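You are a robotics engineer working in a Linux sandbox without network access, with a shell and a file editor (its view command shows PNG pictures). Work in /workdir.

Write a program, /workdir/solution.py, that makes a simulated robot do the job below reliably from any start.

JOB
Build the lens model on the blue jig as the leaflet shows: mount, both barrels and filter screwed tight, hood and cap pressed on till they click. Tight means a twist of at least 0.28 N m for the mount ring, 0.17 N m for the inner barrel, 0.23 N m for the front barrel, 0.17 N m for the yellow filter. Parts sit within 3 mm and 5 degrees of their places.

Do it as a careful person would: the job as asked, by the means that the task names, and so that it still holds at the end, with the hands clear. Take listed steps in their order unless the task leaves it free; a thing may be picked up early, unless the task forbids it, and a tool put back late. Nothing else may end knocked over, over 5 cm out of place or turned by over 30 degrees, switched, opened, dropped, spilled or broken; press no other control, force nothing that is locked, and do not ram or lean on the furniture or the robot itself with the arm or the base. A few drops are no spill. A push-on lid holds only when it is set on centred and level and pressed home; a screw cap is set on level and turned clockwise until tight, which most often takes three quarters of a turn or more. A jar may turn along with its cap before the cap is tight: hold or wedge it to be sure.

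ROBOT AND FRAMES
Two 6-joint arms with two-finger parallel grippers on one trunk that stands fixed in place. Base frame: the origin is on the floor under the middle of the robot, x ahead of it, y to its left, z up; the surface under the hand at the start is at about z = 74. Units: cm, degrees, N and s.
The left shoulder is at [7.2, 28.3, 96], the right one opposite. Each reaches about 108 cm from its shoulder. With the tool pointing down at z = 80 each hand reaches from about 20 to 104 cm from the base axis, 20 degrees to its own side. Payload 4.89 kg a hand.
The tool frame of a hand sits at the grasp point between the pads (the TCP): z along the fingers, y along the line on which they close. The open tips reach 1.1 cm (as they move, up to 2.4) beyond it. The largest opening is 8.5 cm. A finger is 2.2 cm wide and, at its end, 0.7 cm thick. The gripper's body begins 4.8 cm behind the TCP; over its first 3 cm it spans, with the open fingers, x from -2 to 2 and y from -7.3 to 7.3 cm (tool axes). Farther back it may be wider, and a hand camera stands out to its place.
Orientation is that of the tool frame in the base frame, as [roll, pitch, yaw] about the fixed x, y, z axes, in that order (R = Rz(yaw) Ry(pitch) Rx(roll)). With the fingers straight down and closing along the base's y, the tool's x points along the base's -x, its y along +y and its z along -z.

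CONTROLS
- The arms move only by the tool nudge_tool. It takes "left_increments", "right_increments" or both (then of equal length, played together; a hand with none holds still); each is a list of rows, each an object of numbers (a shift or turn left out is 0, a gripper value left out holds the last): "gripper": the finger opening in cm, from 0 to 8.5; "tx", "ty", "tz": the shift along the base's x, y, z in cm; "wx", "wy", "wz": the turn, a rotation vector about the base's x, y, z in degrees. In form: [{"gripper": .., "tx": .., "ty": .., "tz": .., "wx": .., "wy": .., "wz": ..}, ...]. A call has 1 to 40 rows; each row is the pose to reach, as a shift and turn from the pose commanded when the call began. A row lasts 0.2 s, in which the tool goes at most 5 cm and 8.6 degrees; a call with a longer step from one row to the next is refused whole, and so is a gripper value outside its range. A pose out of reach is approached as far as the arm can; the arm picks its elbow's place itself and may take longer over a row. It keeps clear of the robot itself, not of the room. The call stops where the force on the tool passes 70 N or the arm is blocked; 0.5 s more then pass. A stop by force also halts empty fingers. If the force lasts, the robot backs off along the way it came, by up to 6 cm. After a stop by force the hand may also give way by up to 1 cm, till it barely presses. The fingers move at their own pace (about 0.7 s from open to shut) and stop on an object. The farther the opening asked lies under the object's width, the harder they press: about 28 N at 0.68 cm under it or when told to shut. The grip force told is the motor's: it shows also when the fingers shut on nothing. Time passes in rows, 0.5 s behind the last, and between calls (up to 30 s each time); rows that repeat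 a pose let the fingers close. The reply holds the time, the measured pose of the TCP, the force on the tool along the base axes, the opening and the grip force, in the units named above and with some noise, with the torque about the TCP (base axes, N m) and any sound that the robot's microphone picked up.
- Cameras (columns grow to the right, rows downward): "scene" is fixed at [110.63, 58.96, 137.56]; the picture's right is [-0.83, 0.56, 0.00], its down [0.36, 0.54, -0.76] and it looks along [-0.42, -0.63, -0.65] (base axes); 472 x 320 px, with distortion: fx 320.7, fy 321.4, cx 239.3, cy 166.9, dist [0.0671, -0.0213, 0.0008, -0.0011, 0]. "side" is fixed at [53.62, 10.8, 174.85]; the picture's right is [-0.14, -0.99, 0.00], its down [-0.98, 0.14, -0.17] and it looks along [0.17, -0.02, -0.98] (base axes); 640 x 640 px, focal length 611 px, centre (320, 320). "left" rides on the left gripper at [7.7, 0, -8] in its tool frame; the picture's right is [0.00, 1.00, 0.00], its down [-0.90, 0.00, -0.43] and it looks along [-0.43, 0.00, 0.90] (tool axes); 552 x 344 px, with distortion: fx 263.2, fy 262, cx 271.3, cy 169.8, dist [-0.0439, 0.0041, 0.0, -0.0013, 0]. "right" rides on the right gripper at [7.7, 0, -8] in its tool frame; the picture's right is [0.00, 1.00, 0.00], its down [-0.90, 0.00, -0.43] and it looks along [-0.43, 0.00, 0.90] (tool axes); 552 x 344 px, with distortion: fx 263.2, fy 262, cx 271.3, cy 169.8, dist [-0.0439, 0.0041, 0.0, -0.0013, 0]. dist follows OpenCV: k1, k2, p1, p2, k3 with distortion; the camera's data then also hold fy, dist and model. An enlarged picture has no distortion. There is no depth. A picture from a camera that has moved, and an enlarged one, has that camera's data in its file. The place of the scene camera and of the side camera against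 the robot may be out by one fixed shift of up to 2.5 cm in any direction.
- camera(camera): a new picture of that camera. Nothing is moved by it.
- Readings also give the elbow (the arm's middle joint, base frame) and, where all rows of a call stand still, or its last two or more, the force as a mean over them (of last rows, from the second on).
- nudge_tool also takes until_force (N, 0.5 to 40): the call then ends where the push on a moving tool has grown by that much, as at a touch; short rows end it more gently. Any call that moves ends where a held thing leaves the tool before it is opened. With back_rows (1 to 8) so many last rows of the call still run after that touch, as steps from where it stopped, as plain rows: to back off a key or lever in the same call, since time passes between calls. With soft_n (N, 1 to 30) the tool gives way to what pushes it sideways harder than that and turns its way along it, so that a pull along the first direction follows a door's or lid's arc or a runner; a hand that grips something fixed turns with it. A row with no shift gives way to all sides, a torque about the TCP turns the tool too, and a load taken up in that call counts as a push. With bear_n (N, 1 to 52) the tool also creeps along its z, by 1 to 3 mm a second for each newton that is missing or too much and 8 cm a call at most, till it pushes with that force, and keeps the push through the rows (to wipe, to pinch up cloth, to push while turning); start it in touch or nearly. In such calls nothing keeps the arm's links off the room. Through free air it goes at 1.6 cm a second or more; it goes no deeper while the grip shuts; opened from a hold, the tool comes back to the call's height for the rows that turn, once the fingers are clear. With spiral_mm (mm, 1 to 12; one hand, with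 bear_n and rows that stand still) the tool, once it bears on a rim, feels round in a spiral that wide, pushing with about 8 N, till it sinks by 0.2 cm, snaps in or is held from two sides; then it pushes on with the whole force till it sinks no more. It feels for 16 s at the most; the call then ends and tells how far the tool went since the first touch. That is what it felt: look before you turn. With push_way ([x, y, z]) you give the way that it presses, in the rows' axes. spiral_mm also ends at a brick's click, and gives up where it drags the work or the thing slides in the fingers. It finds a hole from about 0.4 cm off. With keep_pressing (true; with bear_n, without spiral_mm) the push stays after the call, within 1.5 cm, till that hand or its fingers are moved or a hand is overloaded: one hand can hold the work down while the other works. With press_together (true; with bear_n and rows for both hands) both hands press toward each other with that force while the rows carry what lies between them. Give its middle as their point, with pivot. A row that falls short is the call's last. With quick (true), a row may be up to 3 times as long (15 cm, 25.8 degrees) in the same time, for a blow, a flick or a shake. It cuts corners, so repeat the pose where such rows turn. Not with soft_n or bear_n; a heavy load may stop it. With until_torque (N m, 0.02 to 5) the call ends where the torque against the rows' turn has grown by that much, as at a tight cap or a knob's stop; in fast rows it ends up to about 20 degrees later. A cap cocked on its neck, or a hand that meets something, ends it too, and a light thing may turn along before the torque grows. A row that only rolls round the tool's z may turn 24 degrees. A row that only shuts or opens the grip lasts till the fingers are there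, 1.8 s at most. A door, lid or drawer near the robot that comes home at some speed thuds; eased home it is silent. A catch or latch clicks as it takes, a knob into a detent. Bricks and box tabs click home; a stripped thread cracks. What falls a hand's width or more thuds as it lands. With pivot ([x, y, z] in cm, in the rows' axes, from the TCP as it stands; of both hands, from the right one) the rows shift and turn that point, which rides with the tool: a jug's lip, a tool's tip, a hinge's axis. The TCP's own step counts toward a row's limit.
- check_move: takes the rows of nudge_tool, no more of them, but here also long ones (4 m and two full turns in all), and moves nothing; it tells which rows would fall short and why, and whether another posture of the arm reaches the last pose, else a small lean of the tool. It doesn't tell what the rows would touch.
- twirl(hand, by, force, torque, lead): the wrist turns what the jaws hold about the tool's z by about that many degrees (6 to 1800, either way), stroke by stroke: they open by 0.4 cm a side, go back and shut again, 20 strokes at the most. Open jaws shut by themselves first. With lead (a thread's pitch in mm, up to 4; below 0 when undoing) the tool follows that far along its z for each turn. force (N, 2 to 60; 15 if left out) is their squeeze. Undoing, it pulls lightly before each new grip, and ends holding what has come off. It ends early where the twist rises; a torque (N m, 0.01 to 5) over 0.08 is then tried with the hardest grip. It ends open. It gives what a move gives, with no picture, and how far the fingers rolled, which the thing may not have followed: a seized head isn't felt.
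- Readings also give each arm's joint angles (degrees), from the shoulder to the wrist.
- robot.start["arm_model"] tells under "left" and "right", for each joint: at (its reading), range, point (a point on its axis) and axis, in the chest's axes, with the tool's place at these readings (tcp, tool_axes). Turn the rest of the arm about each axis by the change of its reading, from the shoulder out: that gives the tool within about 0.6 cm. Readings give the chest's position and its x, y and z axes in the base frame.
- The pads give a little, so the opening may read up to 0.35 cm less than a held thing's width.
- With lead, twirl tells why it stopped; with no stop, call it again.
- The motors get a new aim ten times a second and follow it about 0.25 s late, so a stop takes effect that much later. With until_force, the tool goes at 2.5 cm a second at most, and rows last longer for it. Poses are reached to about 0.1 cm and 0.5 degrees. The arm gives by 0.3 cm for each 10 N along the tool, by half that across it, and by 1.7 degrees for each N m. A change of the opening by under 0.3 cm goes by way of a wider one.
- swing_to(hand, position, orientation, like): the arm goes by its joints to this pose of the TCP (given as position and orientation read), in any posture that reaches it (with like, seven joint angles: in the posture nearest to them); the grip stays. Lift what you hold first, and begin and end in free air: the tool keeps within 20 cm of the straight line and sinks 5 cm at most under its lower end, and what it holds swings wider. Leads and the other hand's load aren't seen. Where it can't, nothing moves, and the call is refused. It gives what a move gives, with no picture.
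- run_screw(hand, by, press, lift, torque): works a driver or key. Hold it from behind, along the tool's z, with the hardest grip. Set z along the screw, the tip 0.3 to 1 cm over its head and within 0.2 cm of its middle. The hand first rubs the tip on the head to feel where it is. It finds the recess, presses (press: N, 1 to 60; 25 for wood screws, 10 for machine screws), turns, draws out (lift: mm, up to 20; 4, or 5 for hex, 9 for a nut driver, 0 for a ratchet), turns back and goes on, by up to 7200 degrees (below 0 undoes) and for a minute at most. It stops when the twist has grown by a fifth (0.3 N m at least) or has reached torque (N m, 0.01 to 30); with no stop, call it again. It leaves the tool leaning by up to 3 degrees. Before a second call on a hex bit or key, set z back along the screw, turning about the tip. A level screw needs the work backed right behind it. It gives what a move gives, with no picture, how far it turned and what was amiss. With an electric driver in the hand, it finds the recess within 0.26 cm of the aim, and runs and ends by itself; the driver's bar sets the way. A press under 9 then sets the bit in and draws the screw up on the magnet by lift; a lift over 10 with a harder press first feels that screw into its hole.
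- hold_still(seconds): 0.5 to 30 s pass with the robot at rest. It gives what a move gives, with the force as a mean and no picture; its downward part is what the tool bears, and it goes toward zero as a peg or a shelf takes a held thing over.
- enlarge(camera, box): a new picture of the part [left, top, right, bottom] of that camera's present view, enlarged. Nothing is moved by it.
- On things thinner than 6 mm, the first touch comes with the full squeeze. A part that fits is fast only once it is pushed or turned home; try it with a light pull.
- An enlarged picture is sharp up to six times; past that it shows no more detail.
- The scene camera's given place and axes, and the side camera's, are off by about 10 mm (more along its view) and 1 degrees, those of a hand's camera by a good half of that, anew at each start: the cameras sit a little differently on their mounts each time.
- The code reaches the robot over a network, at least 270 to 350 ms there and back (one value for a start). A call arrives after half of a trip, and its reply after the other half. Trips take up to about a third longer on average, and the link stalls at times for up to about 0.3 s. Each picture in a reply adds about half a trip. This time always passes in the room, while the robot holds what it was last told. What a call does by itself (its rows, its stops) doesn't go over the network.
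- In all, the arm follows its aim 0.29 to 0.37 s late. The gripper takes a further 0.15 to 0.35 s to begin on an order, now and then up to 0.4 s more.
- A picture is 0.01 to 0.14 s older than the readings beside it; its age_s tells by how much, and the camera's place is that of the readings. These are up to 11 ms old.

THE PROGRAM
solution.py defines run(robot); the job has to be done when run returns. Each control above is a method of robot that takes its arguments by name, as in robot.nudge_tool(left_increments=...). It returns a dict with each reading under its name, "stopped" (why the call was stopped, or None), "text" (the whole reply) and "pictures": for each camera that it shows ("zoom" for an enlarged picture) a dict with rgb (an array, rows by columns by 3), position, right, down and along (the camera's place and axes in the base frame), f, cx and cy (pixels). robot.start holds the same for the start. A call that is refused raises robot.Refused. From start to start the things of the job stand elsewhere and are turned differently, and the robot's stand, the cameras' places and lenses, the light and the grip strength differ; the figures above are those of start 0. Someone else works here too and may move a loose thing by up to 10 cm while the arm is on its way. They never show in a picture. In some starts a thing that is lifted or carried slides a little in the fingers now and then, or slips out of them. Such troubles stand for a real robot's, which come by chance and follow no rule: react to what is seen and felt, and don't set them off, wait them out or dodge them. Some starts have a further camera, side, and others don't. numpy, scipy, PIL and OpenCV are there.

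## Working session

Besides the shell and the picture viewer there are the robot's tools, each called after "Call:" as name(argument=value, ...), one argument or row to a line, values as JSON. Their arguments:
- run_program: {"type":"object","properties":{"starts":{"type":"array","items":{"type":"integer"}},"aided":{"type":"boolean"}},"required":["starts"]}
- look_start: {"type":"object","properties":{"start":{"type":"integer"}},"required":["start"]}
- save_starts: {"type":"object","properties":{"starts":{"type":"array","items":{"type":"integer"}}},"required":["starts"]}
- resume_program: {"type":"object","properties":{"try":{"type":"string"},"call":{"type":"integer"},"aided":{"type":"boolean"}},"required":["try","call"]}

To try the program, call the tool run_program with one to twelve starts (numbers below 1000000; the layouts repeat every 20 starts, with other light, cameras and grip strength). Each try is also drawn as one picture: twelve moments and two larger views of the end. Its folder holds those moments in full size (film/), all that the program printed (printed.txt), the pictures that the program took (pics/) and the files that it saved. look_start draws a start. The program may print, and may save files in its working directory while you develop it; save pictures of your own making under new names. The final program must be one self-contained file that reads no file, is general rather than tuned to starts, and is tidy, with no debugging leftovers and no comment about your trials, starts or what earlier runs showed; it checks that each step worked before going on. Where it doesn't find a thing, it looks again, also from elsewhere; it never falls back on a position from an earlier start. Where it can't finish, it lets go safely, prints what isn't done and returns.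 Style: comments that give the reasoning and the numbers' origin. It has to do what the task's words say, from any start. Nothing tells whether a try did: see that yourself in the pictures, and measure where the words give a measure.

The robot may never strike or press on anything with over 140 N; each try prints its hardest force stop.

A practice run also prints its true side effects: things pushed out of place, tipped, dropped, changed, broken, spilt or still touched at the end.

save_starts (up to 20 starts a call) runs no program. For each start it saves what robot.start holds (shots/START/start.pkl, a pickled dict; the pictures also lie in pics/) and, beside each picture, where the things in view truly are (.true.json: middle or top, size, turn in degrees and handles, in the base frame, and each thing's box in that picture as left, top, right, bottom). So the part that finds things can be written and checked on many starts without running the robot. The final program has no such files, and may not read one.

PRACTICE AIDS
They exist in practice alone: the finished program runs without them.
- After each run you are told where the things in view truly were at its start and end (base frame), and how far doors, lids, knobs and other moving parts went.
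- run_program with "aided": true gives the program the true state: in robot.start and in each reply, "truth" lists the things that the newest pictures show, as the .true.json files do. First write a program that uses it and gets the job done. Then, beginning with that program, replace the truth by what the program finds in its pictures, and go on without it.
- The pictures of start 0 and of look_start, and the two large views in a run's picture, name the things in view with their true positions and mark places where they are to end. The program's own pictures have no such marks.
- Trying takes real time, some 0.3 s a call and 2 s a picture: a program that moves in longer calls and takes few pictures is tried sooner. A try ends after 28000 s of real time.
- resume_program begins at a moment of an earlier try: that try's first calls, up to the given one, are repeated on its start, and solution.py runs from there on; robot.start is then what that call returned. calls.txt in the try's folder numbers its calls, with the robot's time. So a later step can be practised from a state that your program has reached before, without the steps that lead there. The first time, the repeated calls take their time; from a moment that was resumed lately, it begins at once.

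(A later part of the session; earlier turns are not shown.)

```bash
cd /workdir && cat src/a_head.py src/b_vision.py
```

```text
"""Builds the lens model on the blue jig. Units are cm, degrees and N, places are in the base frame.

The hand cameras find the jig, the leaflet and the parts, and are calibrated on the jig's ring, since the fits
allow less error than their mounts do. Then, in the leaflet's order, each part is measured from close above,
taken, lowered onto its seat by feel, checked in a picture, and screwed to a torque or pressed till it clicks.
A part that has slipped or been moved is sought again and, if need be, set upright.
"""
from contextlib import suppress
from dataclasses import dataclass
from itertools import product

import cv2
import numpy as np
from scipy.ndimage import gaussian_filter1d, maximum_filter
from scipy.optimize import least_squares, linear_sum_assignment
from scipy.spatial.transform import Rotation

TABLE = 74.0  # as told; it is felt anew once the jig is found
UP = np.array([0.0, 0.0, 1.0])
DOWN = np.diag([-1.0, 1.0, -1.0])  # the tool's axes with the fingers straight down, closing along y
CAMERA = np.array([7.7, 0.0, -8.0])  # in the tool's frame, as told
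AIR = 1.4  # the fingers open by this much more than a part's width
LEANS = (-60, 40)  # with the fingers at the table, the gripper's back and the camera clear it by 1 cm up to these leans

# Colours as (log green, log red/green, log blue/green) against the table's colour in the same camera,
# which takes out exposure and colour cast. The values are medians over the parts' top faces.
COLOURS = dict(table=(-0.1, 0, 0), black=(-1.25, -0.08, 0.2), silver=(-0.1, -0.1, 0.2), white=(0.35, -0.1, 0.19),
               red=(-0.9, 0.8, 0.1), orange=(-0.38, 0.54, -0.55), yellow=(-0.05, 0.1, -1.15),
               green=(-0.35, -0.48, -0.05), brass=(-0.35, 0.12, -0.45), glass=(-1.25, -0.36, 0.3),
               blue=(-0.4, -0.6, 0.65))


class Setback(Exception):
    """A step did not work out; it may be tried again."""


class GiveUp(Exception):
    """The job cannot be finished."""


@dataclass(eq=False)
class Part:
    name: str
    radius: float
    height: float
    rims: tuple          # (radius, height) of the circular edges that show from above, the outer one first
    under: tuple         # the same for those that show from below
    faces: tuple         # (colour, inner radius, outer radius) of the top
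    tips: float = 0.0    # height of the fingertips above its foot while it is held
    seat: float = 0.0    # height of its foot above the top of the jig's ring in the finished model
    travel: float = 0.0  # how far it sinks from being set on to being tight or clicked
    twist: float = 0.0   # N m that the job asks for, if it is screwed,
    angle: float = 0.0   # and the turn that it takes: its travel over the lead, or a quarter for the mount's bayonet
    clicks: bool = False
    label: tuple = ()    # the print on a ring's side: text, type size, height, and 1 for light ink or -1 for dark

    def rest_height(self, axis):
        """How high its middle lies over what it rests on, when its axis points thus."""
        return self.height / 2 * abs(axis[..., 2]) + self.radius * np.hypot(axis[..., 0], axis[..., 1])


LEAFLET_WIDTH, LEAFLET_DEPTH, LEAFLET_HEIGHT = 42.0, 19.3, 26.5
LEAFLET_SLOPE = 0.58  # it leans back by 30 degrees
LEAD = 0.75  # mm a turn: the barrels sink by 2.3 mm in three turns
JIG = Part('jig', 5.0, 1.9, ((2.59, 1.9), (2.03, 1.9)), (), (('blue', 3.0, 4.4), ('white', 2.1, 2.5)))
# The kit in the leaflet's order, with the parts' own dimensions. Each seat follows from the shoulder that the part
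# rests on, and tips keeps the fingers on its widest section and above whatever surrounds it in the model.
PARTS = (
    Part('mount ring', 2.7, 1.9, ((2.68, 1.4), (1.43, 1.9), (1.07, 1.35)), ((2.69, 0.5), (1.9, 0), (1.11, 0)),
         (('silver', 1.7, 2.6),), tips=0.6, seat=-0.5, twist=0.28, angle=90),
    Part('small lens cell', 1.6, 2.1, ((1.58, 2.1), (1.27, 2.1)), ((1.59, 0.75), (1.4, 0.05), (1.14, 0.03)),
         (('glass', 0, 1.2), ('brass', 1.3, 1.55)), tips=1.15, seat=0.6),
    Part('inner barrel', 2.0, 4.4, ((1.98, 4.4), (1.47, 4.4)), ((1.98, 0), (1.72, 0)),
         (('black', 1.0, 1.95),), tips=2.6, seat=1.0, travel=0.25, twist=0.17, angle=1070),
    Part('scale ring', 2.6, 1.0, ((2.59, 1.0), (2.03, 1.0)), ((2.59, 0), (2.03, 0)),
         (('white', 2.1, 2.55), ('table', 0, 1.4)), tips=0.2, seat=1.0,
         label=('16  11  8  4  |  4  8  11  16', 0.373, 0.5, -1)),
    Part('focus ring', 2.75, 1.8, ((2.77, 1.8), (2.06, 1.8)), ((2.77, 0), (2.06, 0)),
         (('black', 2.1, 2.7),), tips=0.4, seat=2.0, label=('1   1.5   2   3   5   10 m', 0.493, 0.3, 1)),
    Part('aperture ring', 2.65, 1.0, ((2.63, 1.0), (2.03, 1.0)), ((2.63, 0), (2.03, 0)),
         (('red', 2.1, 2.6),), tips=0.2, seat=3.8, label=('2.8   4   5.6   8   11   16', 0.49, 0.5, 1)),
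    Part('iris unit', 1.7, 1.6, ((1.7, 1.6), (1.17, 1.6)), ((1.7, 0.6), (1.42, 0)),
         (('green', 1.2, 1.65),), tips=0.75, seat=4.8),
    Part('large lens cell', 1.9, 1.6, ((1.88, 1.6), (1.6, 1.6)), ((1.88, 0.4), (1.19, 0.03), (0.95, 0)),
         (('glass', 0, 1.5), ('brass', 1.63, 1.85)), tips=0.65, seat=6.0),
    Part('front barrel', 2.5, 3.5, ((2.48, 3.5), (2.26, 3.5), (1.64, 3.1)), ((2.49, 0), (2.06, 0.05)),
         (('silver', 1.75, 2.45),), tips=1.8, seat=4.8, travel=0.25, twist=0.23, angle=1070),
    Part('yellow filter', 2.5, 1.2, ((2.49, 1.2), (1.91, 1.15)), ((2.49, 0.3), (2.0, 0), (1.91, 0.48)),
         (('yellow', 0, 1.8), ('black', 2.0, 2.45)), tips=0.5, seat=8.0, travel=0.2, twist=0.17, angle=700),
    Part('lens hood', 2.85, 2.8, ((2.84, 2.8), (2.56, 2.8)), ((2.83, 0), (2.6, 0.05), (2.22, 0.5)),
         (('black', 2.55, 2.8),), tips=1.2, seat=8.7, travel=0.2, clicks=True),
    Part('hood cap', 2.85, 1.3, ((2.83, 1.3),), ((2.83, 0.4), (2.5, 0)),
         (('orange', 0, 2.7),), tips=0.6, seat=11.1, travel=0.15, clicks=True),
)
# A part's twist passes through every joint below it, so each is taken to the most that any of them needs, plus the
# readings' noise. Where the grip allows, it goes well beyond, as the front barrel spends some on clamping the rings.
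TIGHT = max(part.twist for part in PARTS) + 0.03
AMPLE = 0.5


def turn(vector):
    return Rotation.from_rotvec(vector, degrees=True).as_matrix()


def turn_of(matrix):
    return Rotation.from_matrix(matrix).as_rotvec(degrees=True)


def heading(degrees):
    angle = np.radians(degrees)
    return np.stack([np.cos(angle), np.sin(angle), 0 * angle], -1)


def unit(vectors):
    return vectors / np.linalg.norm(vectors, axis=-1, keepdims=True)


def at(point, z):
    return np.array([point[0], point[1], z], float)


def apart(a, b):
    """The distance as seen from above."""
    return np.linalg.norm(a[..., :2] - b[..., :2], axis=-1)


def wrap(degrees):
    return (degrees + 180) % 360 - 180


def pose_at(position, yaw=0.0, lean=0.0, towards=0.0):
    """A pose is x, y, z, the tool's tilts about x and y, and its yaw, so that poses can be blended linearly."""
    return np.r_[position, lean * heading(towards - 90)[:2], yaw]


def axes_of(pose):
    return turn(pose[..., 3:] * [1, 1, 0]) @ turn(pose[..., 3:] * UP) @ DOWN


def pose_of(position, axes):
    tilt = np.cross(axes[:, 2], UP)
    tilt = np.degrees(tilt) / np.sinc(np.arcsin(np.linalg.norm(tilt)) / np.pi)
    return np.r_[position, tilt[:2], turn_of(turn(-tilt) @ axes @ DOWN)[2]]


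def axes_along(axis):
    """Axes with z along the given one and y level."""
    return turn(np.degrees(np.arctan2(axis[1], axis[0])) * UP) @ turn([0, np.degrees(np.arccos(axis[2])), 0])


def lean_for(direction):
    """The lean at which the hand has a direction that is given in its own frame pointing up."""
    return np.degrees(np.arctan2(-direction[0], -direction[2]))


def differ(a, b):
    return abs(a - b).max() > 0.01


def shifted(pose, shift):
    return pose + np.r_[shift, 0, 0, 0]


def with_z(pose, z):
    return shifted(pose, (z - pose[2]) * UP)


def leg(start, end, pace):
    """Poses from start to end, at most pace cm and 7 degrees apart, which stays under a row's 8.6 at any lean."""
    count = int(np.ceil(max(np.linalg.norm((end - start)[:3]) / pace, np.linalg.norm((end - start)[3:]) / 7, 0.1)))
    return start + np.arange(1, count + 1)[:, None] / count * (end - start)


def tip_length(opening):
    """How far the fingertips stand beyond the TCP: they swing on 5.75 cm links, from 1.1 (open) to 2.4 (shut)."""
    return np.sqrt(5.75 ** 2 - (opening / 2 - 0.55) ** 2) - 3.33


def hand_shape(opening):
    """Balls (x, y, z, radius in the tool's frame) that cover the fingers, body, camera and wrist."""
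    tip, side = tip_length(opening), opening / 2
    finger = [(-0.6, side + 0.35, tip - 0.6, 0.65), (0.6, side + 0.35, tip - 0.6, 0.65),
              (0, side + 0.4, tip - 1.9, 1.2), (0, side + 0.7, tip - 3.6, 1.7),
              (0, side / 2 + 3.0, -4.0, 2.2), (0, side / 4 + 4.0, -6.5, 2.3)]
    body = [(0, 0, -6.8, 2.6), (0, 0, -10, 4.2), (-4.5, 0, -10, 2.4), (8.3, 0, -9, 2.3),
            (0, 0, -15, 4.5), (0, 0, -23, 7.0)]
    return np.array(finger + [(x, -y, z, r) for x, y, z, r in finger] + body)


class View:
    """A picture of a hand camera, with the pose that the hand's calibration gives it."""

    def __init__(self, picture, hand):
        self.picture, self.hand = picture, hand
        self.size = np.array(picture['rgb'].shape[1::-1])
        self.focal = np.array([picture['f'], picture.get('fy', picture['f'])])
        self.centre = np.array([picture['cx'], picture['cy']])
        axes = np.transpose([picture[key] for key in ('right', 'down', 'along')])
        self.told_axes = Rotation.from_matrix(axes).as_matrix()  # square again after the rounding
        self.clear = np.ones(self.size[::-1], np.float32)

    @property
    def origin(self):
        return self.picture['position'] + self.told_axes @ self.hand.mount_error[:3]

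    @property
    def axes(self):
        return self.told_axes @ turn(self.hand.mount_error[3:])

    def project(self, points):
        local = (points - self.origin) @ self.axes
        flat = local[..., :2] / np.maximum(local[..., 2:], 0.01)
        if 'dist' in self.picture:
            # The radial terms only: the tangential ones stay under half a pixel.
            k1, k2 = self.picture['dist'][:2]
            square = np.minimum((flat ** 2).sum(-1, keepdims=True), 3.0)
            flat = flat * (1 + k1 * square + k2 * square ** 2)
        return flat * self.focal + self.centre

    def sample(self, points):
        """The colours (log, against the table's) at a grid of points, and where the view on them is clear."""
        pixels = self.project(points).astype(np.float32)
        rgb = cv2.remap(np.float32(self.picture['rgb']), pixels, None, cv2.INTER_LINEAR,
                        borderMode=cv2.BORDER_REPLICATE)
        return np.log((rgb + 8) / (self.hand.table_colour + 8)), cv2.remap(self.clear, pixels, None, cv2.INTER_NEAREST)

    def hide(self, corners):
        """Sets aside the part of the picture that a convex thing with these corners covers."""
        corners = corners[(corners - self.origin) @ self.axes[:, 2] > 1]
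        if len(corners) > 2:
            cv2.fillConvexPoly(self.clear, cv2.convexHull(self.project(corners).astype(np.int32)), 0)

    def hide_ball(self, centre, radius):
        sight = (centre - self.origin) / np.linalg.norm(centre - self.origin)
        across = np.linalg.svd(sight[None])[2][1:]
        self.hide(centre + radius * heading(np.arange(0, 360, 30))[:, :2] @ across)


def likeness(colours, name):
    """0 to 1. Shading changes brightness much and hue little; glare and blur wash out strong hues the most."""
    light, red, blue = COLOURS[name]
    spread = 0.06 + 0.3 * np.hypot(red, blue)
    green = colours[..., 1]
    return np.exp(-0.5 * (((green - light) / 0.5) ** 2 + ((colours[..., 0] - green - red) / spread) ** 2
                          + ((colours[..., 2] - green - blue) / spread) ** 2))


def grid_over(low, high, z, step):
    xs, ys = np.arange(low[0], high[0], step), np.arange(low[1], high[1], step)
    return np.stack(np.meshgrid(xs, ys, [z], indexing='ij'), -1)[:, :, 0]


def mean_over(image, weights):
    return cv2.filter2D(image.astype(np.float32), -1, (weights / weights.sum()).astype(np.float32))


def match(views, part, grid):
    """For each point of the grid, how well (0 to 1) the pictures show the part standing on it.

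    Each picture is rectified onto the level of each rim. There the rim is a circle of known radius,
    and the score joins how much of that circle has edges along it with how well the top's colours agree.
    """
    step = grid[1, 0, 0] - grid[0, 0, 0]
    offsets = step * np.arange(-int(part.radius / step) - 2, int(part.radius / step) + 3)
    x, y = np.meshgrid(offsets, offsets, indexing='ij')
    distance, angle = np.hypot(x, y), np.arctan2(y, x)
    total, weights = 0.0, 0.02
    for view in views:
        edges = colour = 0.0
        for radius, height in part.rims[::-1]:
            colours, clear = view.sample(grid + height * UP)
            along_x, along_y = (cv2.Sobel(colours, -1, *order, scale=1 / 8) for order in ((0, 1), (1, 0)))
            # Edge directions with doubled angles, so that light-to-dark and dark-to-light count alike.
            # A slope of 0.06 a step is well above the wood's grain and counts half.
            scale = clear / ((along_x ** 2 + along_y ** 2).sum(-1) + 0.06 ** 2)
            ring = np.exp(-0.5 * ((distance - radius) / (0.6 * step)) ** 2)
            for field, phase in ((along_x ** 2 - along_y ** 2, np.cos(2 * angle)),
                                 (2 * along_x * along_y, np.sin(2 * angle))):
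                edges += cv2.filter2D(scale * field.sum(-1), -1, (ring * phase / ring.sum()).astype(np.float32))
        for name, inner, outer in part.faces:
            colour += mean_over(likeness(colours, name) * clear, (distance >= inner) & (distance <= outer))
        # Steep, unobstructed views count the most.
        steep = (view.origin[2] - grid[..., 2]) / np.linalg.norm(view.origin - grid, axis=-1)
        weight = mean_over(clear, distance <= part.radius) ** 4 * steep ** 4
        total += weight * np.sqrt(np.maximum(edges / len(part.rims), 0) * (0.1 + 0.9 * colour / len(part.faces)))
        weights += weight
    return total / weights


def best_match(view, part, near, span):
    """The score and the foot of the best match within span of a point."""
    reach = span + part.radius
    grid = grid_over(near - reach, near + reach, near[2], 0.08)
    score = np.where(apart(grid, near) <= span, match([view], part, grid), 0)
    best = np.unravel_index(score.argmax(), score.shape)
    return score[best], grid[best]


def rim_edges(view, part, foot, axes, band):
    """The sharpest edge within band of each rim, spoke by spoke: rays in the camera's axes, and their rims."""
    spokes = heading(np.arange(0, 360, 4)) @ axes.T
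    offsets = np.arange(-band, band, 0.01)
    rays, rims = [], []
    for radius, height in part.rims:
        points = foot + height * axes[:, 2] + (radius + offsets)[:, None] * spokes[:, None]
        colours, clear = view.sample(points)
        slope = np.linalg.norm(gaussian_filter1d(np.exp(colours / 2), 2.5, axis=1, order=1), axis=2)
        best = slope.argmax(1)
        sharp = clear.all(1) & (slope.max(1) > 0.006) & (best > 3) & (best < len(offsets) - 4)
        rays.append((points[sharp, best[sharp]] - view.origin) @ view.axes)
        rims.append(np.tile([radius, height], (sharp.sum(), 1)))
    return np.concatenate(rays), np.concatenate(rims)


def rim_misfit(view, edges, foot, axes):
    """By how many cm each edge lies outside its rim, if the part stands thus."""
    rays, rims = edges
    rays, origin = rays @ view.axes.T @ axes, (view.origin - foot) @ axes
    points = origin + rays * ((rims[:, 1] - origin[2]) / rays[:, 2])[:, None]
    return np.hypot(points[:, 0], points[:, 1]) - rims[:, 0]


def fit_rims(view, part, foot, axes=np.eye(3), free=(0, 1)):
    """Refines a part's pose in those of its own x, y, z and tilts about x and y that are free.

    Gives the foot, the axes and the share of the rims' length that has an edge within 0.4 mm.
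    """
    def pose(numbers):
        change = np.zeros(6)
        change[list(free)] = numbers
        return foot + axes @ change[:3], axes @ turn(10 * change[3:])

    numbers = np.zeros(len(free))
    for band in (0.2, 0.14, 0.12):
        edges = rim_edges(view, part, *pose(numbers), band)
        numbers = least_squares(lambda n: np.r_[rim_misfit(view, edges, *pose(n)), 0.02 * n], numbers,
                                loss='cauchy', f_scale=0.025).x
    support = (abs(rim_misfit(view, edges, *pose(numbers))) < 0.04).sum() / (90 * len(part.rims))
    return *pose(numbers), support


def edge_field(view, blur):
    """Thin edges as vectors of doubled angle, spread over blur pixels so that an edge reads 1, and the mask."""
    image = cv2.GaussianBlur(np.log(view.picture['rgb'].astype(np.float32) + 8), (0, 0), 1.2)
    across, down = (cv2.Sobel(image, -1, *order, scale=1 / 8) for order in ((1, 0), (0, 1)))
    thin = cv2.Canny(np.int16(1000 * across), np.int16(1000 * down), 12, 25, L2gradient=True) > 0
    field = unit(np.dstack([(across ** 2 - down ** 2).sum(-1), (2 * across * down).sum(-1)]) + 1e-9)
    return np.dstack([cv2.GaussianBlur(field * thin[..., None], (0, 0), blur) * blur * np.sqrt(2 * np.pi), view.clear])


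def outline_score(views, fields, part, middles, axes):
    """For many poses at once, the share of the part's visible rims and flanks that has edges along it."""
    middles, axes = middles[:, None], axes[:, None]
    cos, sin = heading(np.arange(9, 360, 18)).T[:2, :, None]
    found = count = 0.0
    for view, field in zip(views, fields):
        across = unit(np.cross(axes, view.origin - middles))
        near = np.cross(across, axes)
        lines = []
        for side, rims in ((1, part.rims), (-1, part.under)):
            for radius, height in rims:
                centres = middles + (height - part.height / 2) * axes
                facing = side * ((view.origin - centres) * axes).sum(-1) > 0
                shows = facing | ((radius == rims[0][0]) & (cos[:, 0] > 0))
                lines.append((centres + radius * (cos * near + sin * across), cos * across - sin * near, shows))
        flank = np.linspace(part.under[0][1], part.rims[0][1], 5)[1:-1, None] - part.height / 2
        lines += [(middles + flank * axes + side * part.radius * across, axes, True) for side in (-1, 1)]
        for points, directions, shows in lines:
            pixels = view.project(points)
            x, y = np.moveaxis(unit(view.project(points + 0.02 * directions) - pixels), -1, 0)
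            edges = cv2.remap(field, pixels.astype(np.float32), None, cv2.INTER_LINEAR)
            shows = shows * edges[..., 2]
            found += (shows * np.clip(edges[..., 0] * (y * y - x * x) - edges[..., 1] * 2 * x * y, 0, 1)).sum(1)
            count += shows.sum(1)
    # Each view counts two missing rims in, so that of two fitting poses the one that explains more wins.
    return found / (count + 2 * len(cos) * len(views))


def find_pose(views, part, spot, rise, hollow):
    """The score, middle and axis of a part that lies in any way within 1.5 cm of a spot and up to rise above it.

    Random poses are thinned out and scattered afresh ever more finely, while the edges are blurred ever less.
    """
    def lowest(axes):
        """The middle's least height: on a slant, a part can dip into a hollow support, but not into a flat one."""
        return spot[2] + np.minimum(part.rest_height(axes), part.height / 2 if hollow else np.inf)

    rng = np.random.default_rng(0)
    count = 24000
    tilts = np.radians(rng.choice([0, 90, 90, 180], count) + rng.choice([0, 30, 30], count) * rng.normal(size=count))
    axes = np.sin(tilts)[:, None] * heading(rng.uniform(0, 360, count)) + np.cos(tilts)[:, None] * UP
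    middles = spot + rng.uniform(-1.5, 1.5, (count, 3))
    middles[:, 2] = lowest(axes) + np.maximum(rng.uniform(-rise, rise, count), 0)
    scale = views[0].focal[0] / np.linalg.norm(views[0].origin - spot)
    for blur, keep in zip((0.25, 0.18, 0.13, 0.1, 0.07, 0.05, 0.04, 0.04, 0.04), (120, 80, 50, 30, 15, 8, 3, 1, 1)):
        fields = [edge_field(view, blur * scale) for view in views]
        # A plain ring has the same outline either way up; the 0.01 takes it for upright then.
        scores = outline_score(views, fields, part, middles, axes) + 0.01 * axes[:, 2]
        # A stepped part lies up to 0.5 cm lower on a slant than a cylinder does.
        scores *= middles[:, 2] > lowest(axes) - 0.25 - abs(axes[:, 2]) * np.hypot(*axes.T[:2])
        # Of poses that point the same way to within 15 degrees only the best is kept, so that rival guesses survive.
        order = np.argsort(-scores)
        best = order[np.sort(np.unique(np.round(4 * axes[order]), axis=0, return_index=True)[1])[:keep]]
        result = scores[best[0]], middles[best[0]], axes[best[0]]
        parents = rng.choice(best, 5000)
        spread = blur * rng.uniform(0, 1, (5000, 1))
        # One in three is tried end for end, with the widest section kept in place.
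        flips = rng.choice([1, 1, -1], (5000, 1))
        body = part.rims[0][1] + part.under[0][1] - part.height
        middles = middles[parents] + (flips < 0) * body * axes[parents] + spread * rng.normal(size=(5000, 3))
        axes = flips * unit(axes[parents] + spread / part.radius * rng.normal(size=(5000, 3)))
    return result


def lettering(text, size):
    """The text as a picture of mean 0, at size pixels to the em, with the letter sizes of a bold sans type."""
    em = 4 * size
    widths = em * np.array([0.278 if letter in ' .|' else 0.889 if letter == 'm' else 0.556 for letter in text])
    image = np.zeros((int(1.2 * em), int(widths.sum() + em)), np.uint8)
    font = cv2.FONT_HERSHEY_SIMPLEX, 0.62 * em / 21
    for letter, x in zip(text, em / 2 + widths.cumsum() - widths / 2):
        corner = int(x - cv2.getTextSize(letter, *font, 0)[0][0] / 2), int(0.91 * em)
        cv2.putText(image, letter, corner, *font, 255, int(0.12 * em))
    image = cv2.resize(np.float32(image), None, fx=0.25, fy=0.25, interpolation=cv2.INTER_AREA)
    image = cv2.GaussianBlur(image, (0, 0), 1)
    return image - image.mean(1, keepdims=True)


def label_score(views, part, middle, axis):
    """How well (0 to about 1) the ring's side shows its print, if its top is toward the axis."""
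    text, size, height, sign = part.label
    step, radius = 0.02, part.rims[0][0]
    letters = sign * lettering(text, size / step)
    spokes = heading(np.degrees(np.arange(0, 2 * np.pi, step / radius))) @ axes_along(axis).T
    heights = height - part.height / 2 + step * ((len(letters) + 9) / 2 - np.arange(len(letters) + 10))
    total, energy = 0.0, 1e-9
    for view in views:
        colours, clear = view.sample(middle + radius * spokes + heights[:, None, None] * axis)
        facing = np.maximum((spokes * unit(view.origin - middle - radius * spokes)).sum(-1) - 0.25, 0)
        ink = np.float32((colours[..., 1] - gaussian_filter1d(colours[..., 1], 10, mode='wrap')) * clear * facing)
        fit = cv2.matchTemplate(np.c_[ink, ink[:, :letters.shape[1] - 1]], letters, cv2.TM_CCORR)
        total += maximum_filter(fit, 5, mode='wrap')  # the views may disagree by two steps on where the print is
        energy += (ink ** 2).sum()
    return total.max() / np.sqrt(energy * (letters ** 2).sum())


def fit_camera(hand, views, foot):
    """Solves for the error of the camera's mounting and for the jig's axis from several views of the jig's ring."""
    hand.mount_error = np.zeros(6)
    edges = []
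    for view in views:
        # The camera may be out by 2 cm along its view, which changes the ring's size by more than its width.
        seen = best_match(view, JIG, foot, 3.5)[1]
        ray = (view.origin - seen - JIG.height * UP) / (view.origin - seen - JIG.height * UP)[2]
        guesses = [best_match(view, JIG, seen + rise * ray, 0.7) for rise in np.arange(-2.0, 2.1, 0.4)]
        seen = max(guesses, key=lambda guess: guess[0])[1]
        edges.append(rim_edges(view, JIG, fit_rims(view, JIG, seen, free=(0, 1, 2))[0], np.eye(3), 0.14))

    def misfit(numbers):
        hand.mount_error = numbers[:6]
        # The last term is a faint pull toward no error, for what the views leave open.
        return np.concatenate([rim_misfit(view, found, at(numbers[6:], foot[2]), np.eye(3))
                               for view, found in zip(views, edges)] + [0.01 * numbers[:6]])

    numbers = np.r_[np.zeros(6), foot[:2]]
    for scale in (0.2, 0.025, 0.025):
        numbers = least_squares(misfit, numbers, loss='cauchy', f_scale=scale).x
        support = (abs(misfit(numbers)[:-6]) < 0.04).sum() / (90 * len(JIG.rims) * len(views))
        edges = [rim_edges(view, JIG, at(numbers[6:], foot[2]), np.eye(3), 0.14) for view in views]
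    return at(numbers[6:], foot[2]), support


def find_jig(views, grid):
    """The middle of the largest patch of the jig's blue, and the share of a plate that it fills."""
    blue = weights = 0.01
    for view in views:
        colours, clear = view.sample(grid + UP)
        blue += clear * likeness(colours, 'blue')
        weights += clear
    offsets = (grid[1, 0, 0] - grid[0, 0, 0]) * np.arange(-20, 21)
    score = mean_over((blue - 0.01) / weights, np.hypot(*np.meshgrid(offsets, offsets)) < JIG.radius + 0.6)
    best = np.unravel_index(score.argmax(), score.shape)
    return grid[best], score[best]


def find_strays(views, part, grid):
    """Up to three spots where something of the part's size, in any shape, lies on the table or the jig's plate."""
    odd, weights = 0.0, 0.3
    for view in views:
        colours, clear = view.sample(grid + 1.5 * UP)
        odd += clear * (1 - np.maximum(likeness(colours, 'table'), likeness(colours, 'blue')))
        weights += clear
    offsets = (grid[1, 0, 0] - grid[0, 0, 0]) * np.arange(-20, 21)
    x, y = np.meshgrid(offsets, offsets)
    beyond = np.hypot(x, y) - part.radius
    # Wood has to lie on all four sides, or the floor past the table's edge would count.
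    sides = [mean_over(odd / weights, (abs(beyond - 2.5) < 0.8) & side)
             for side in (x > abs(y), x < -abs(y), y > abs(x), y < -abs(x))]
    score = mean_over(odd / weights, beyond < 0) - np.max(sides, axis=0)
    peaks = (score == maximum_filter(score, 21)) & (score > 0.15)
    return list(grid[peaks][np.argsort(-score[peaks])[:3]])


def find_leaflet(views, grid):
    """The middle of the leaflet's foot edge, the heading in which it leans back, and the score.

    Seen on the table's level, it is a straight strip of grey paper with wood before it and at both ends.
    """
    paper = weights = 0.0
    for view in views:
        colours, clear = view.sample(grid)
        paper += clear * np.clip((colours[..., 2] - colours[..., 0]) / 0.25, 0, 1) * (colours[..., 1] > -0.9)
        weights += clear
    paper = (paper + 0.01 * 0.5) / (weights + 0.01)
    offsets = (grid[1, 0, 0] - grid[0, 0, 0]) * np.arange(-85, 86)
    points = np.stack(np.meshgrid(offsets, offsets, indexing='ij'), -1)
    found = []
    for back in np.arange(-40, 41, 1.5):
        depth, side = points @ heading(back)[:2], abs(points @ heading(back + 90)[:2]) - LEAFLET_WIDTH / 2
        score = (mean_over(paper, (abs(depth - 0.75) < 0.75) & (side < 0))
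                 - mean_over(paper, (abs(depth + 0.75) < 0.75) & (side < 0)) / 2
                 - mean_over(paper, (abs(depth - 0.5) < 1) & (abs(side - 1.5) < 1.5)) / 2)
        best = np.unravel_index(score.argmax(), score.shape)
        found.append((grid[best], back, score[best]))
    return max(found, key=lambda candidate: candidate[2])
```

```bash
cd /workdir && cat src/c_hand.py src/d_bench.py
```

```text
class Hand:
    """One arm with its gripper and camera."""

    def __init__(self, robot, name):
        self.robot, self.name = robot, name
        self.mount_error = np.zeros(6)  # shift (cm) and turn (degrees) of the camera, in its own axes
        self.doubt = 0.9                # how far off the camera may be, till it is calibrated
        self.table_colour = None
        self.heard = ''
        model = robot.start['arm_model'][name]
        joints, axes = np.array(model['point']), np.array(model['axis'])
        self.base = joints[0] + robot.start['chest position']
        self.side = (joints[6] - joints[0]) @ axes[1]
        self.arm_length = sum(np.linalg.norm(np.cross(joints[b] - joints[a], axes[1])) for a, b in ((1, 3), (3, 4)))
        self.wrist_link = abs((joints[6] - joints[5]) @ axes[5])
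        self.tool_length = abs((model['tcp'] - joints[5]) @ axes[6])
        self.read(robot.start)
        self.aim = self.pose
        self.first_view = View(robot.start['pictures'][name], self)
        self.first_position, self.first_axes = self.position, self.axes

    def read(self, reply):
        self.reply = reply
        self.heard += str(reply.get('heard', ''))
        self.opening = reply[self.name + '_grip_width']
        self.position = np.array(reply[self.name + '_position'])
        self.axes = Rotation.from_euler('xyz', reply[self.name + '_orientation'], degrees=True).as_matrix()
        self.pose = self.wind(pose_of(self.position, self.axes))

    def wind(self, pose):
        """Of the poses whose yaws are whole turns apart, the one that the wrist can really be wound to."""
        yaw = self.bearing(pose) + self.posture(pose)[1]
        return np.r_[pose[:5], yaw + wrap(pose[5] - yaw)]

    def bearing(self, point):
        """The heading of the arm's plane when the wrist stands over a point."""
        offset = point[..., :2] - self.base[:2]
        aside = np.arcsin(np.clip(self.side / np.linalg.norm(offset, axis=-1), -1, 1))
        return np.degrees(np.arctan2(offset[..., 1], offset[..., 0]) - aside)

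    def posture(self, pose):
        """How many cm farther the arm could stretch in this pose, its last joint's roll, and the forearm's end."""
        axes = axes_of(pose)
        wrist = pose[..., :3] - self.tool_length * axes[..., 2]
        link = np.cross(axes[..., 2], heading(self.bearing(wrist) + 90))
        link /= np.linalg.norm(link, axis=-1, keepdims=True)
        span = wrist - self.wrist_link * link - self.base
        roll = np.arctan2(-(axes[..., 1] * link).sum(-1), -(axes[..., 0] * link).sum(-1))
        return self.arm_length - np.sqrt((span ** 2).sum(-1) - self.side ** 2), np.degrees(roll), span + self.base

    def reaches(self, pose):
        """With the elbow still bent by 15 degrees, the roll inside its stops at 175, and the forearm over the parts."""
        spare, roll, forearm = self.posture(pose)
        return ((spare > 0.7) & (abs(roll) < 170) & (abs(pose[..., 5] - self.bearing(pose) - roll) < 90)
                & (forearm[..., 2] > TABLE + 12))

    def play(self, poses, grip=None, **options):
        """Runs through the poses, one a row. Tells whether something stopped the hand."""
        while len(poses):
            # A call holds 40 rows, and its turns have to stay under half a turn to be unambiguous.
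            steps = np.c_[poses[:, :3] - self.aim[:3], turn_of(axes_of(poses) @ axes_of(self.aim).T)]
            count = min(40, (np.maximum.accumulate(np.linalg.norm(steps[:, 3:], axis=1)) < 160).sum())
            rows = [dict(zip(('tx', 'ty', 'tz', 'wx', 'wy', 'wz'), step)) for step in steps[:count].tolist()]
            if grip is not None:
                rows = [dict(row, gripper=float(grip)) for row in rows]
            self.read(self.robot.nudge_tool(**{self.name + '_increments': rows}, **options))
            # Rows count from the last commanded pose, which isn't told. After a plain move it lies between
            # the pose asked for and the one read (which scatters by 0.6 mm); otherwise it is where the hand is.
            goal, poses = poses[count - 1], poses[count:]
            arrived = np.linalg.norm((self.pose - goal)[:3]) < 0.6
            plain = arrived and not self.reply['stopped'] and 'bear_n' not in options
            self.aim = (self.pose + goal) / 2 if plain else self.pose
            if self.reply['stopped']:
                return True
        return False

    def move(self, *goals, pace=4.5, grip=None):
        """Goes through free air, slowing into each goal so that no corner is cut."""
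        poses = [self.aim]
        for goal in goals:
            start = poses[-1]
            poses += list(leg(start, goal, pace))[:-1]
            rest = goal - poses[-1]
            poses += [goal - share * rest for share in ((0.4, 0.12, 0.03, 0) if np.linalg.norm(rest[:3]) > 1 else (0,))]
        if self.play(np.array(poses[1:]), grip) or np.linalg.norm((self.pose - goals[-1])[:3]) > 1.0:
            raise Setback(f'the {self.name} hand did not get through ({self.reply["stopped"] or "out of reach"})')

    def settle(self, goal, within):
        """Corrects the pose till the readings agree with it to within that many cm and 0.4 degrees of tilt."""
        for _ in range(5):
            if np.linalg.norm((self.pose - goal)[:3]) < within and np.linalg.norm((self.pose - goal)[3:5]) < 0.4:
                break
            self.move(goal, pace=0.8)

    def feel(self, goal, pace=0.2, force=4.0, **options):
        """Goes on till it touches. A stop acts 0.3 s late: at 0.2 cm a row that is 0.3 cm or 10 N more."""
        return self.play(leg(self.aim, goal, pace), until_force=force, **options)

    def bear(self, force, rows=5, **options):
        self.play(np.tile(self.aim, (rows, 1)), bear_n=force, **options)

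    def grip(self, opening):
        self.play(np.tile(self.aim, (2, 1)), opening)

    def twirl(self, degrees, torque=0.08):
        """Runs what stands between the fingers along its thread. Gives how far they rolled and if the twist rose.

        Up to 0.08 N m the robot keeps to a light squeeze, which slips before a back stroke can loosen a joint below.
        """
        lead = LEAD if degrees > 0 else -LEAD
        self.read(self.robot.twirl(hand=self.name, by=degrees, force=12, torque=torque, lead=lead))
        self.aim = self.pose
        return abs(float(str(self.reply.get('fingers rolled', 0)).split()[0])), bool(self.reply['stopped'])

    def tighten(self):
        """With the full grip, turns clockwise till the twist is ample. Tells whether it is at least tight.

        Only a twist read at rest counts, as the pads stick and slip while they move. A weak grip slips before the
        twist is ample; it turns on by 75 degrees from tight, twice the turn over which a joint draws up.
        """
        self.grip(0)
        last_yaw, twist = self.bearing(self.aim) - 160, 0.0
        for _ in range(90):
            # At a joint's stop the twist rises by 0.15 N m a degree, so the steps are short once it has begun to rise.
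            step = 5 if twist < 0.7 * TIGHT else 3
            stopped = self.play(self.aim - np.minimum(np.arange(1, 8) / 3, 1)[:, None] * [0, 0, 0, 0, 0, step])
            twist = max(twist, self.reply[self.name + '_torque'][2])
            if twist > TIGHT:
                last_yaw = max(last_yaw, self.aim[5] - 75)
            if stopped or twist > AMPLE or self.aim[5] < last_yaw:
                break
        return twist > TIGHT

    def overview(self):
        view = View(self.robot.camera(camera=self.name)['pictures'][self.name], self)
        for *centre, radius in hand_shape(self.opening)[:12]:
            view.hide_ball(self.position + self.axes @ centre, radius + self.doubt)
        return view

    def look(self, point, radius):
        """An enlarged picture of what lies within radius of a point."""
        # The camera rides on the hand, so the point shows where it would have in the first picture.
        view = self.first_view
        point = self.first_position + self.first_axes @ self.axes.T @ (point - self.position)
        half = view.focal[0] * radius / ((point - view.origin) @ view.axes[:, 2]) * view.size / view.size[1]
        half = np.minimum(half, view.size / 2)
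        middle = np.clip(view.project(point), half, view.size - half)
        box = np.r_[middle - half, middle + half].round().astype(int).tolist()
        return View(self.robot.enlarge(camera=self.name, box=box)['pictures']['zoom'], self)


class Bench:
    """What is known of the table: where things stand, and how much room they leave a hand."""

    def __init__(self):
        self.table = TABLE
        self.jig = None      # the point of the table under the jig's axis
        self.leaflet = None  # the middle of its foot edge, and the heading in which it leans back
        self.feet = {}       # where the loose parts stand
        self.built = []

    def area(self, step):
        """A grid over all of the table that an arm can reach."""
        return grid_over((30, -52), (118, 58), self.table, step)

    def seat(self, part):
        return self.jig + (JIG.height + part.seat) * UP

    def top(self, radius=0.0):
        """The level to which the model reaches so far, counting only parts of more than that radius."""
        tops = [self.seat(part)[2] + part.height for part in self.built if part.radius > radius]
        return max([self.table + JIG.height] + tops)

    def leaflet_corners(self):
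        foot, back = self.leaflet
        behind, half = heading(back), LEAFLET_WIDTH / 2 * heading(back + 90)
        profile = (-0.5 * behind, LEAFLET_DEPTH * behind, LEAFLET_HEIGHT * (UP + LEAFLET_SLOPE * behind))
        return np.array([foot + side + corner for side in (-half, half) for corner in profile])

    def posts(self, parts):
        """The model built so far and these loose parts as upright cylinders: foot, radius and the level of the top."""
        loose = [(self.feet[part], part.radius, self.table + part.height) for part in parts]
        return [(self.jig, 2.9, self.top())] + loose

    def mask(self, view, parts=()):
        """Sets aside the leaflet, whose drawings look like parts, the model and these loose parts."""
        view.hide(self.leaflet_corners())
        for foot, radius, top in self.posts(parts):
            circle = foot + (radius + 0.2) * heading(np.arange(0, 360, 30))
            view.hide(np.r_[circle, circle + (top - self.table) * UP])
        return view

    def room(self, centres, radii, skip=None):
        """The gap between each ball and the nearest thing on the table, the part skip excepted."""
        plate = (self.jig, JIG.radius * np.sqrt(2), self.table + 1.0)
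        posts = [plate] + self.posts(part for part in self.feet if part is not skip)
        outside = [np.stack([apart(centres, foot) - radius, centres[..., 2] - top], -1) for foot, radius, top in posts]
        foot, back = self.leaflet
        depth, side, height = np.moveaxis((centres - foot) @ turn(back * UP), -1, 0)
        face = (LEAFLET_SLOPE * height - depth) / np.hypot(1, LEAFLET_SLOPE)
        outside.append(np.stack([face, abs(side) - LEAFLET_WIDTH / 2, height - LEAFLET_HEIGHT], -1))
        gaps = [np.linalg.norm(np.maximum(out, 0), axis=-1) + np.minimum(out.max(-1), 0) for out in outside]
        return np.min(gaps, axis=0) - radii

    def hand_room(self, poses, opening, skip=None, load=None):
        """For each pose, the least gap left by the hand and by the part that it holds."""
        balls = hand_shape(opening)
        if load is not None:
            ring = (load.part.radius - 0.3) * heading(np.arange(0, 360, 45))
            rings = load.foot + np.r_[ring + 0.3 * UP, ring + (load.part.height - 0.3) * UP] @ load.axes.T
            balls = np.r_[balls, np.c_[rings, np.full(len(rings), 0.3)]]
        centres = poses[:, None, :3] + balls[:, :3] @ np.swapaxes(axes_of(poses), 1, 2)
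        return self.room(centres, balls[:, 3], skip).min(1)

    def route(self, hand, goal, opening, load=None):
        """The shortest of a few ways to the goal that keeps 1.5 cm from everything, or comes nearest to that."""
        start, away = hand.aim, -heading(self.leaflet[1])
        high = max(start[2], goal[2])
        ways = [[goal], [with_z(start, high), goal], [with_z(goal, high), goal]]
        for share in (0.4, 0.55, 0.7, 0.8):
            corner = with_z(start + share * (goal - start), start[2])
            ways.append([corner, with_z(corner, high), goal])
        for z in (high, max(high, self.top() + 5)):
            for first, last in ((0, 0), (0, 12), (12, 0), (12, 12), (22, 22)):
                up, down = with_z(start, z), with_z(goal, z)
                ways.append([up, shifted(up, first * away), shifted(down, last * away), down, goal])
        # An outstretched hand can't rise where it is; it has to come in first.
        for pull in (8, 16):
            inner_start, inner_goal = (shifted(pose, -pull * heading(hand.bearing(pose))) for pose in (start, goal))
            ways += [[inner_start, with_z(inner_start, high), goal], [with_z(inner_goal, high), inner_goal, goal]]

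        def cost(way):
            legs = [leg(a, b, 1.0) for a, b in zip([start] + way, way) if differ(a, b)]
            poses = np.concatenate(legs + [goal[None]])
            spare, roll, _ = hand.posture(poses)
            lack = np.r_[1.5 - self.hand_room(poses, opening, load=load), 3 * (0.6 - spare), abs(roll) - 171]
            # A part is carried no higher than it has to be: 2 cm more height weigh as much as the way itself.
            height = (poses[:, 2] - min(start[2], goal[2])).sum() / 2 if load else 0
            return (np.maximum(lack, 0) ** 2).sum() + 0.01 * (len(poses) + height)

        way = min(ways, key=cost)
        return [b for a, b in zip([start] + way, way[:-1]) if differ(a, b) and differ(b, goal)] + [goal]

    def place_parts(self, views, wanted):
        """Finds the wanted parts in the pictures.

        Look-alikes, such as the lens cells, are told apart by giving each its own spot, for the greatest sum of scores.
        """
        grid = self.area(0.18)
        scores = np.array([match(views, part, grid) for part in wanted])
        best = scores.max(0)
        # Even the two smallest parts cannot stand closer than 3.3 cm, so peaks within 12 steps (2.2 cm) are one.
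        spots = np.argwhere((best == maximum_filter(best, 25)) & (best > 0.25))
        nearby = np.array([maximum_filter(score, 13)[tuple(spots.T)] for score in scores])
        for part in wanted:
            self.feet.pop(part, None)
        for row, column in zip(*linear_sum_assignment(nearby, maximize=True)):
            if nearby[row, column] > 0.3:
                score = np.where(apart(grid, grid[tuple(spots[column])]) < 1.6, scores[row], 0)
                self.feet[wanted[row]] = grid[np.unravel_index(score.argmax(), score.shape)]
```

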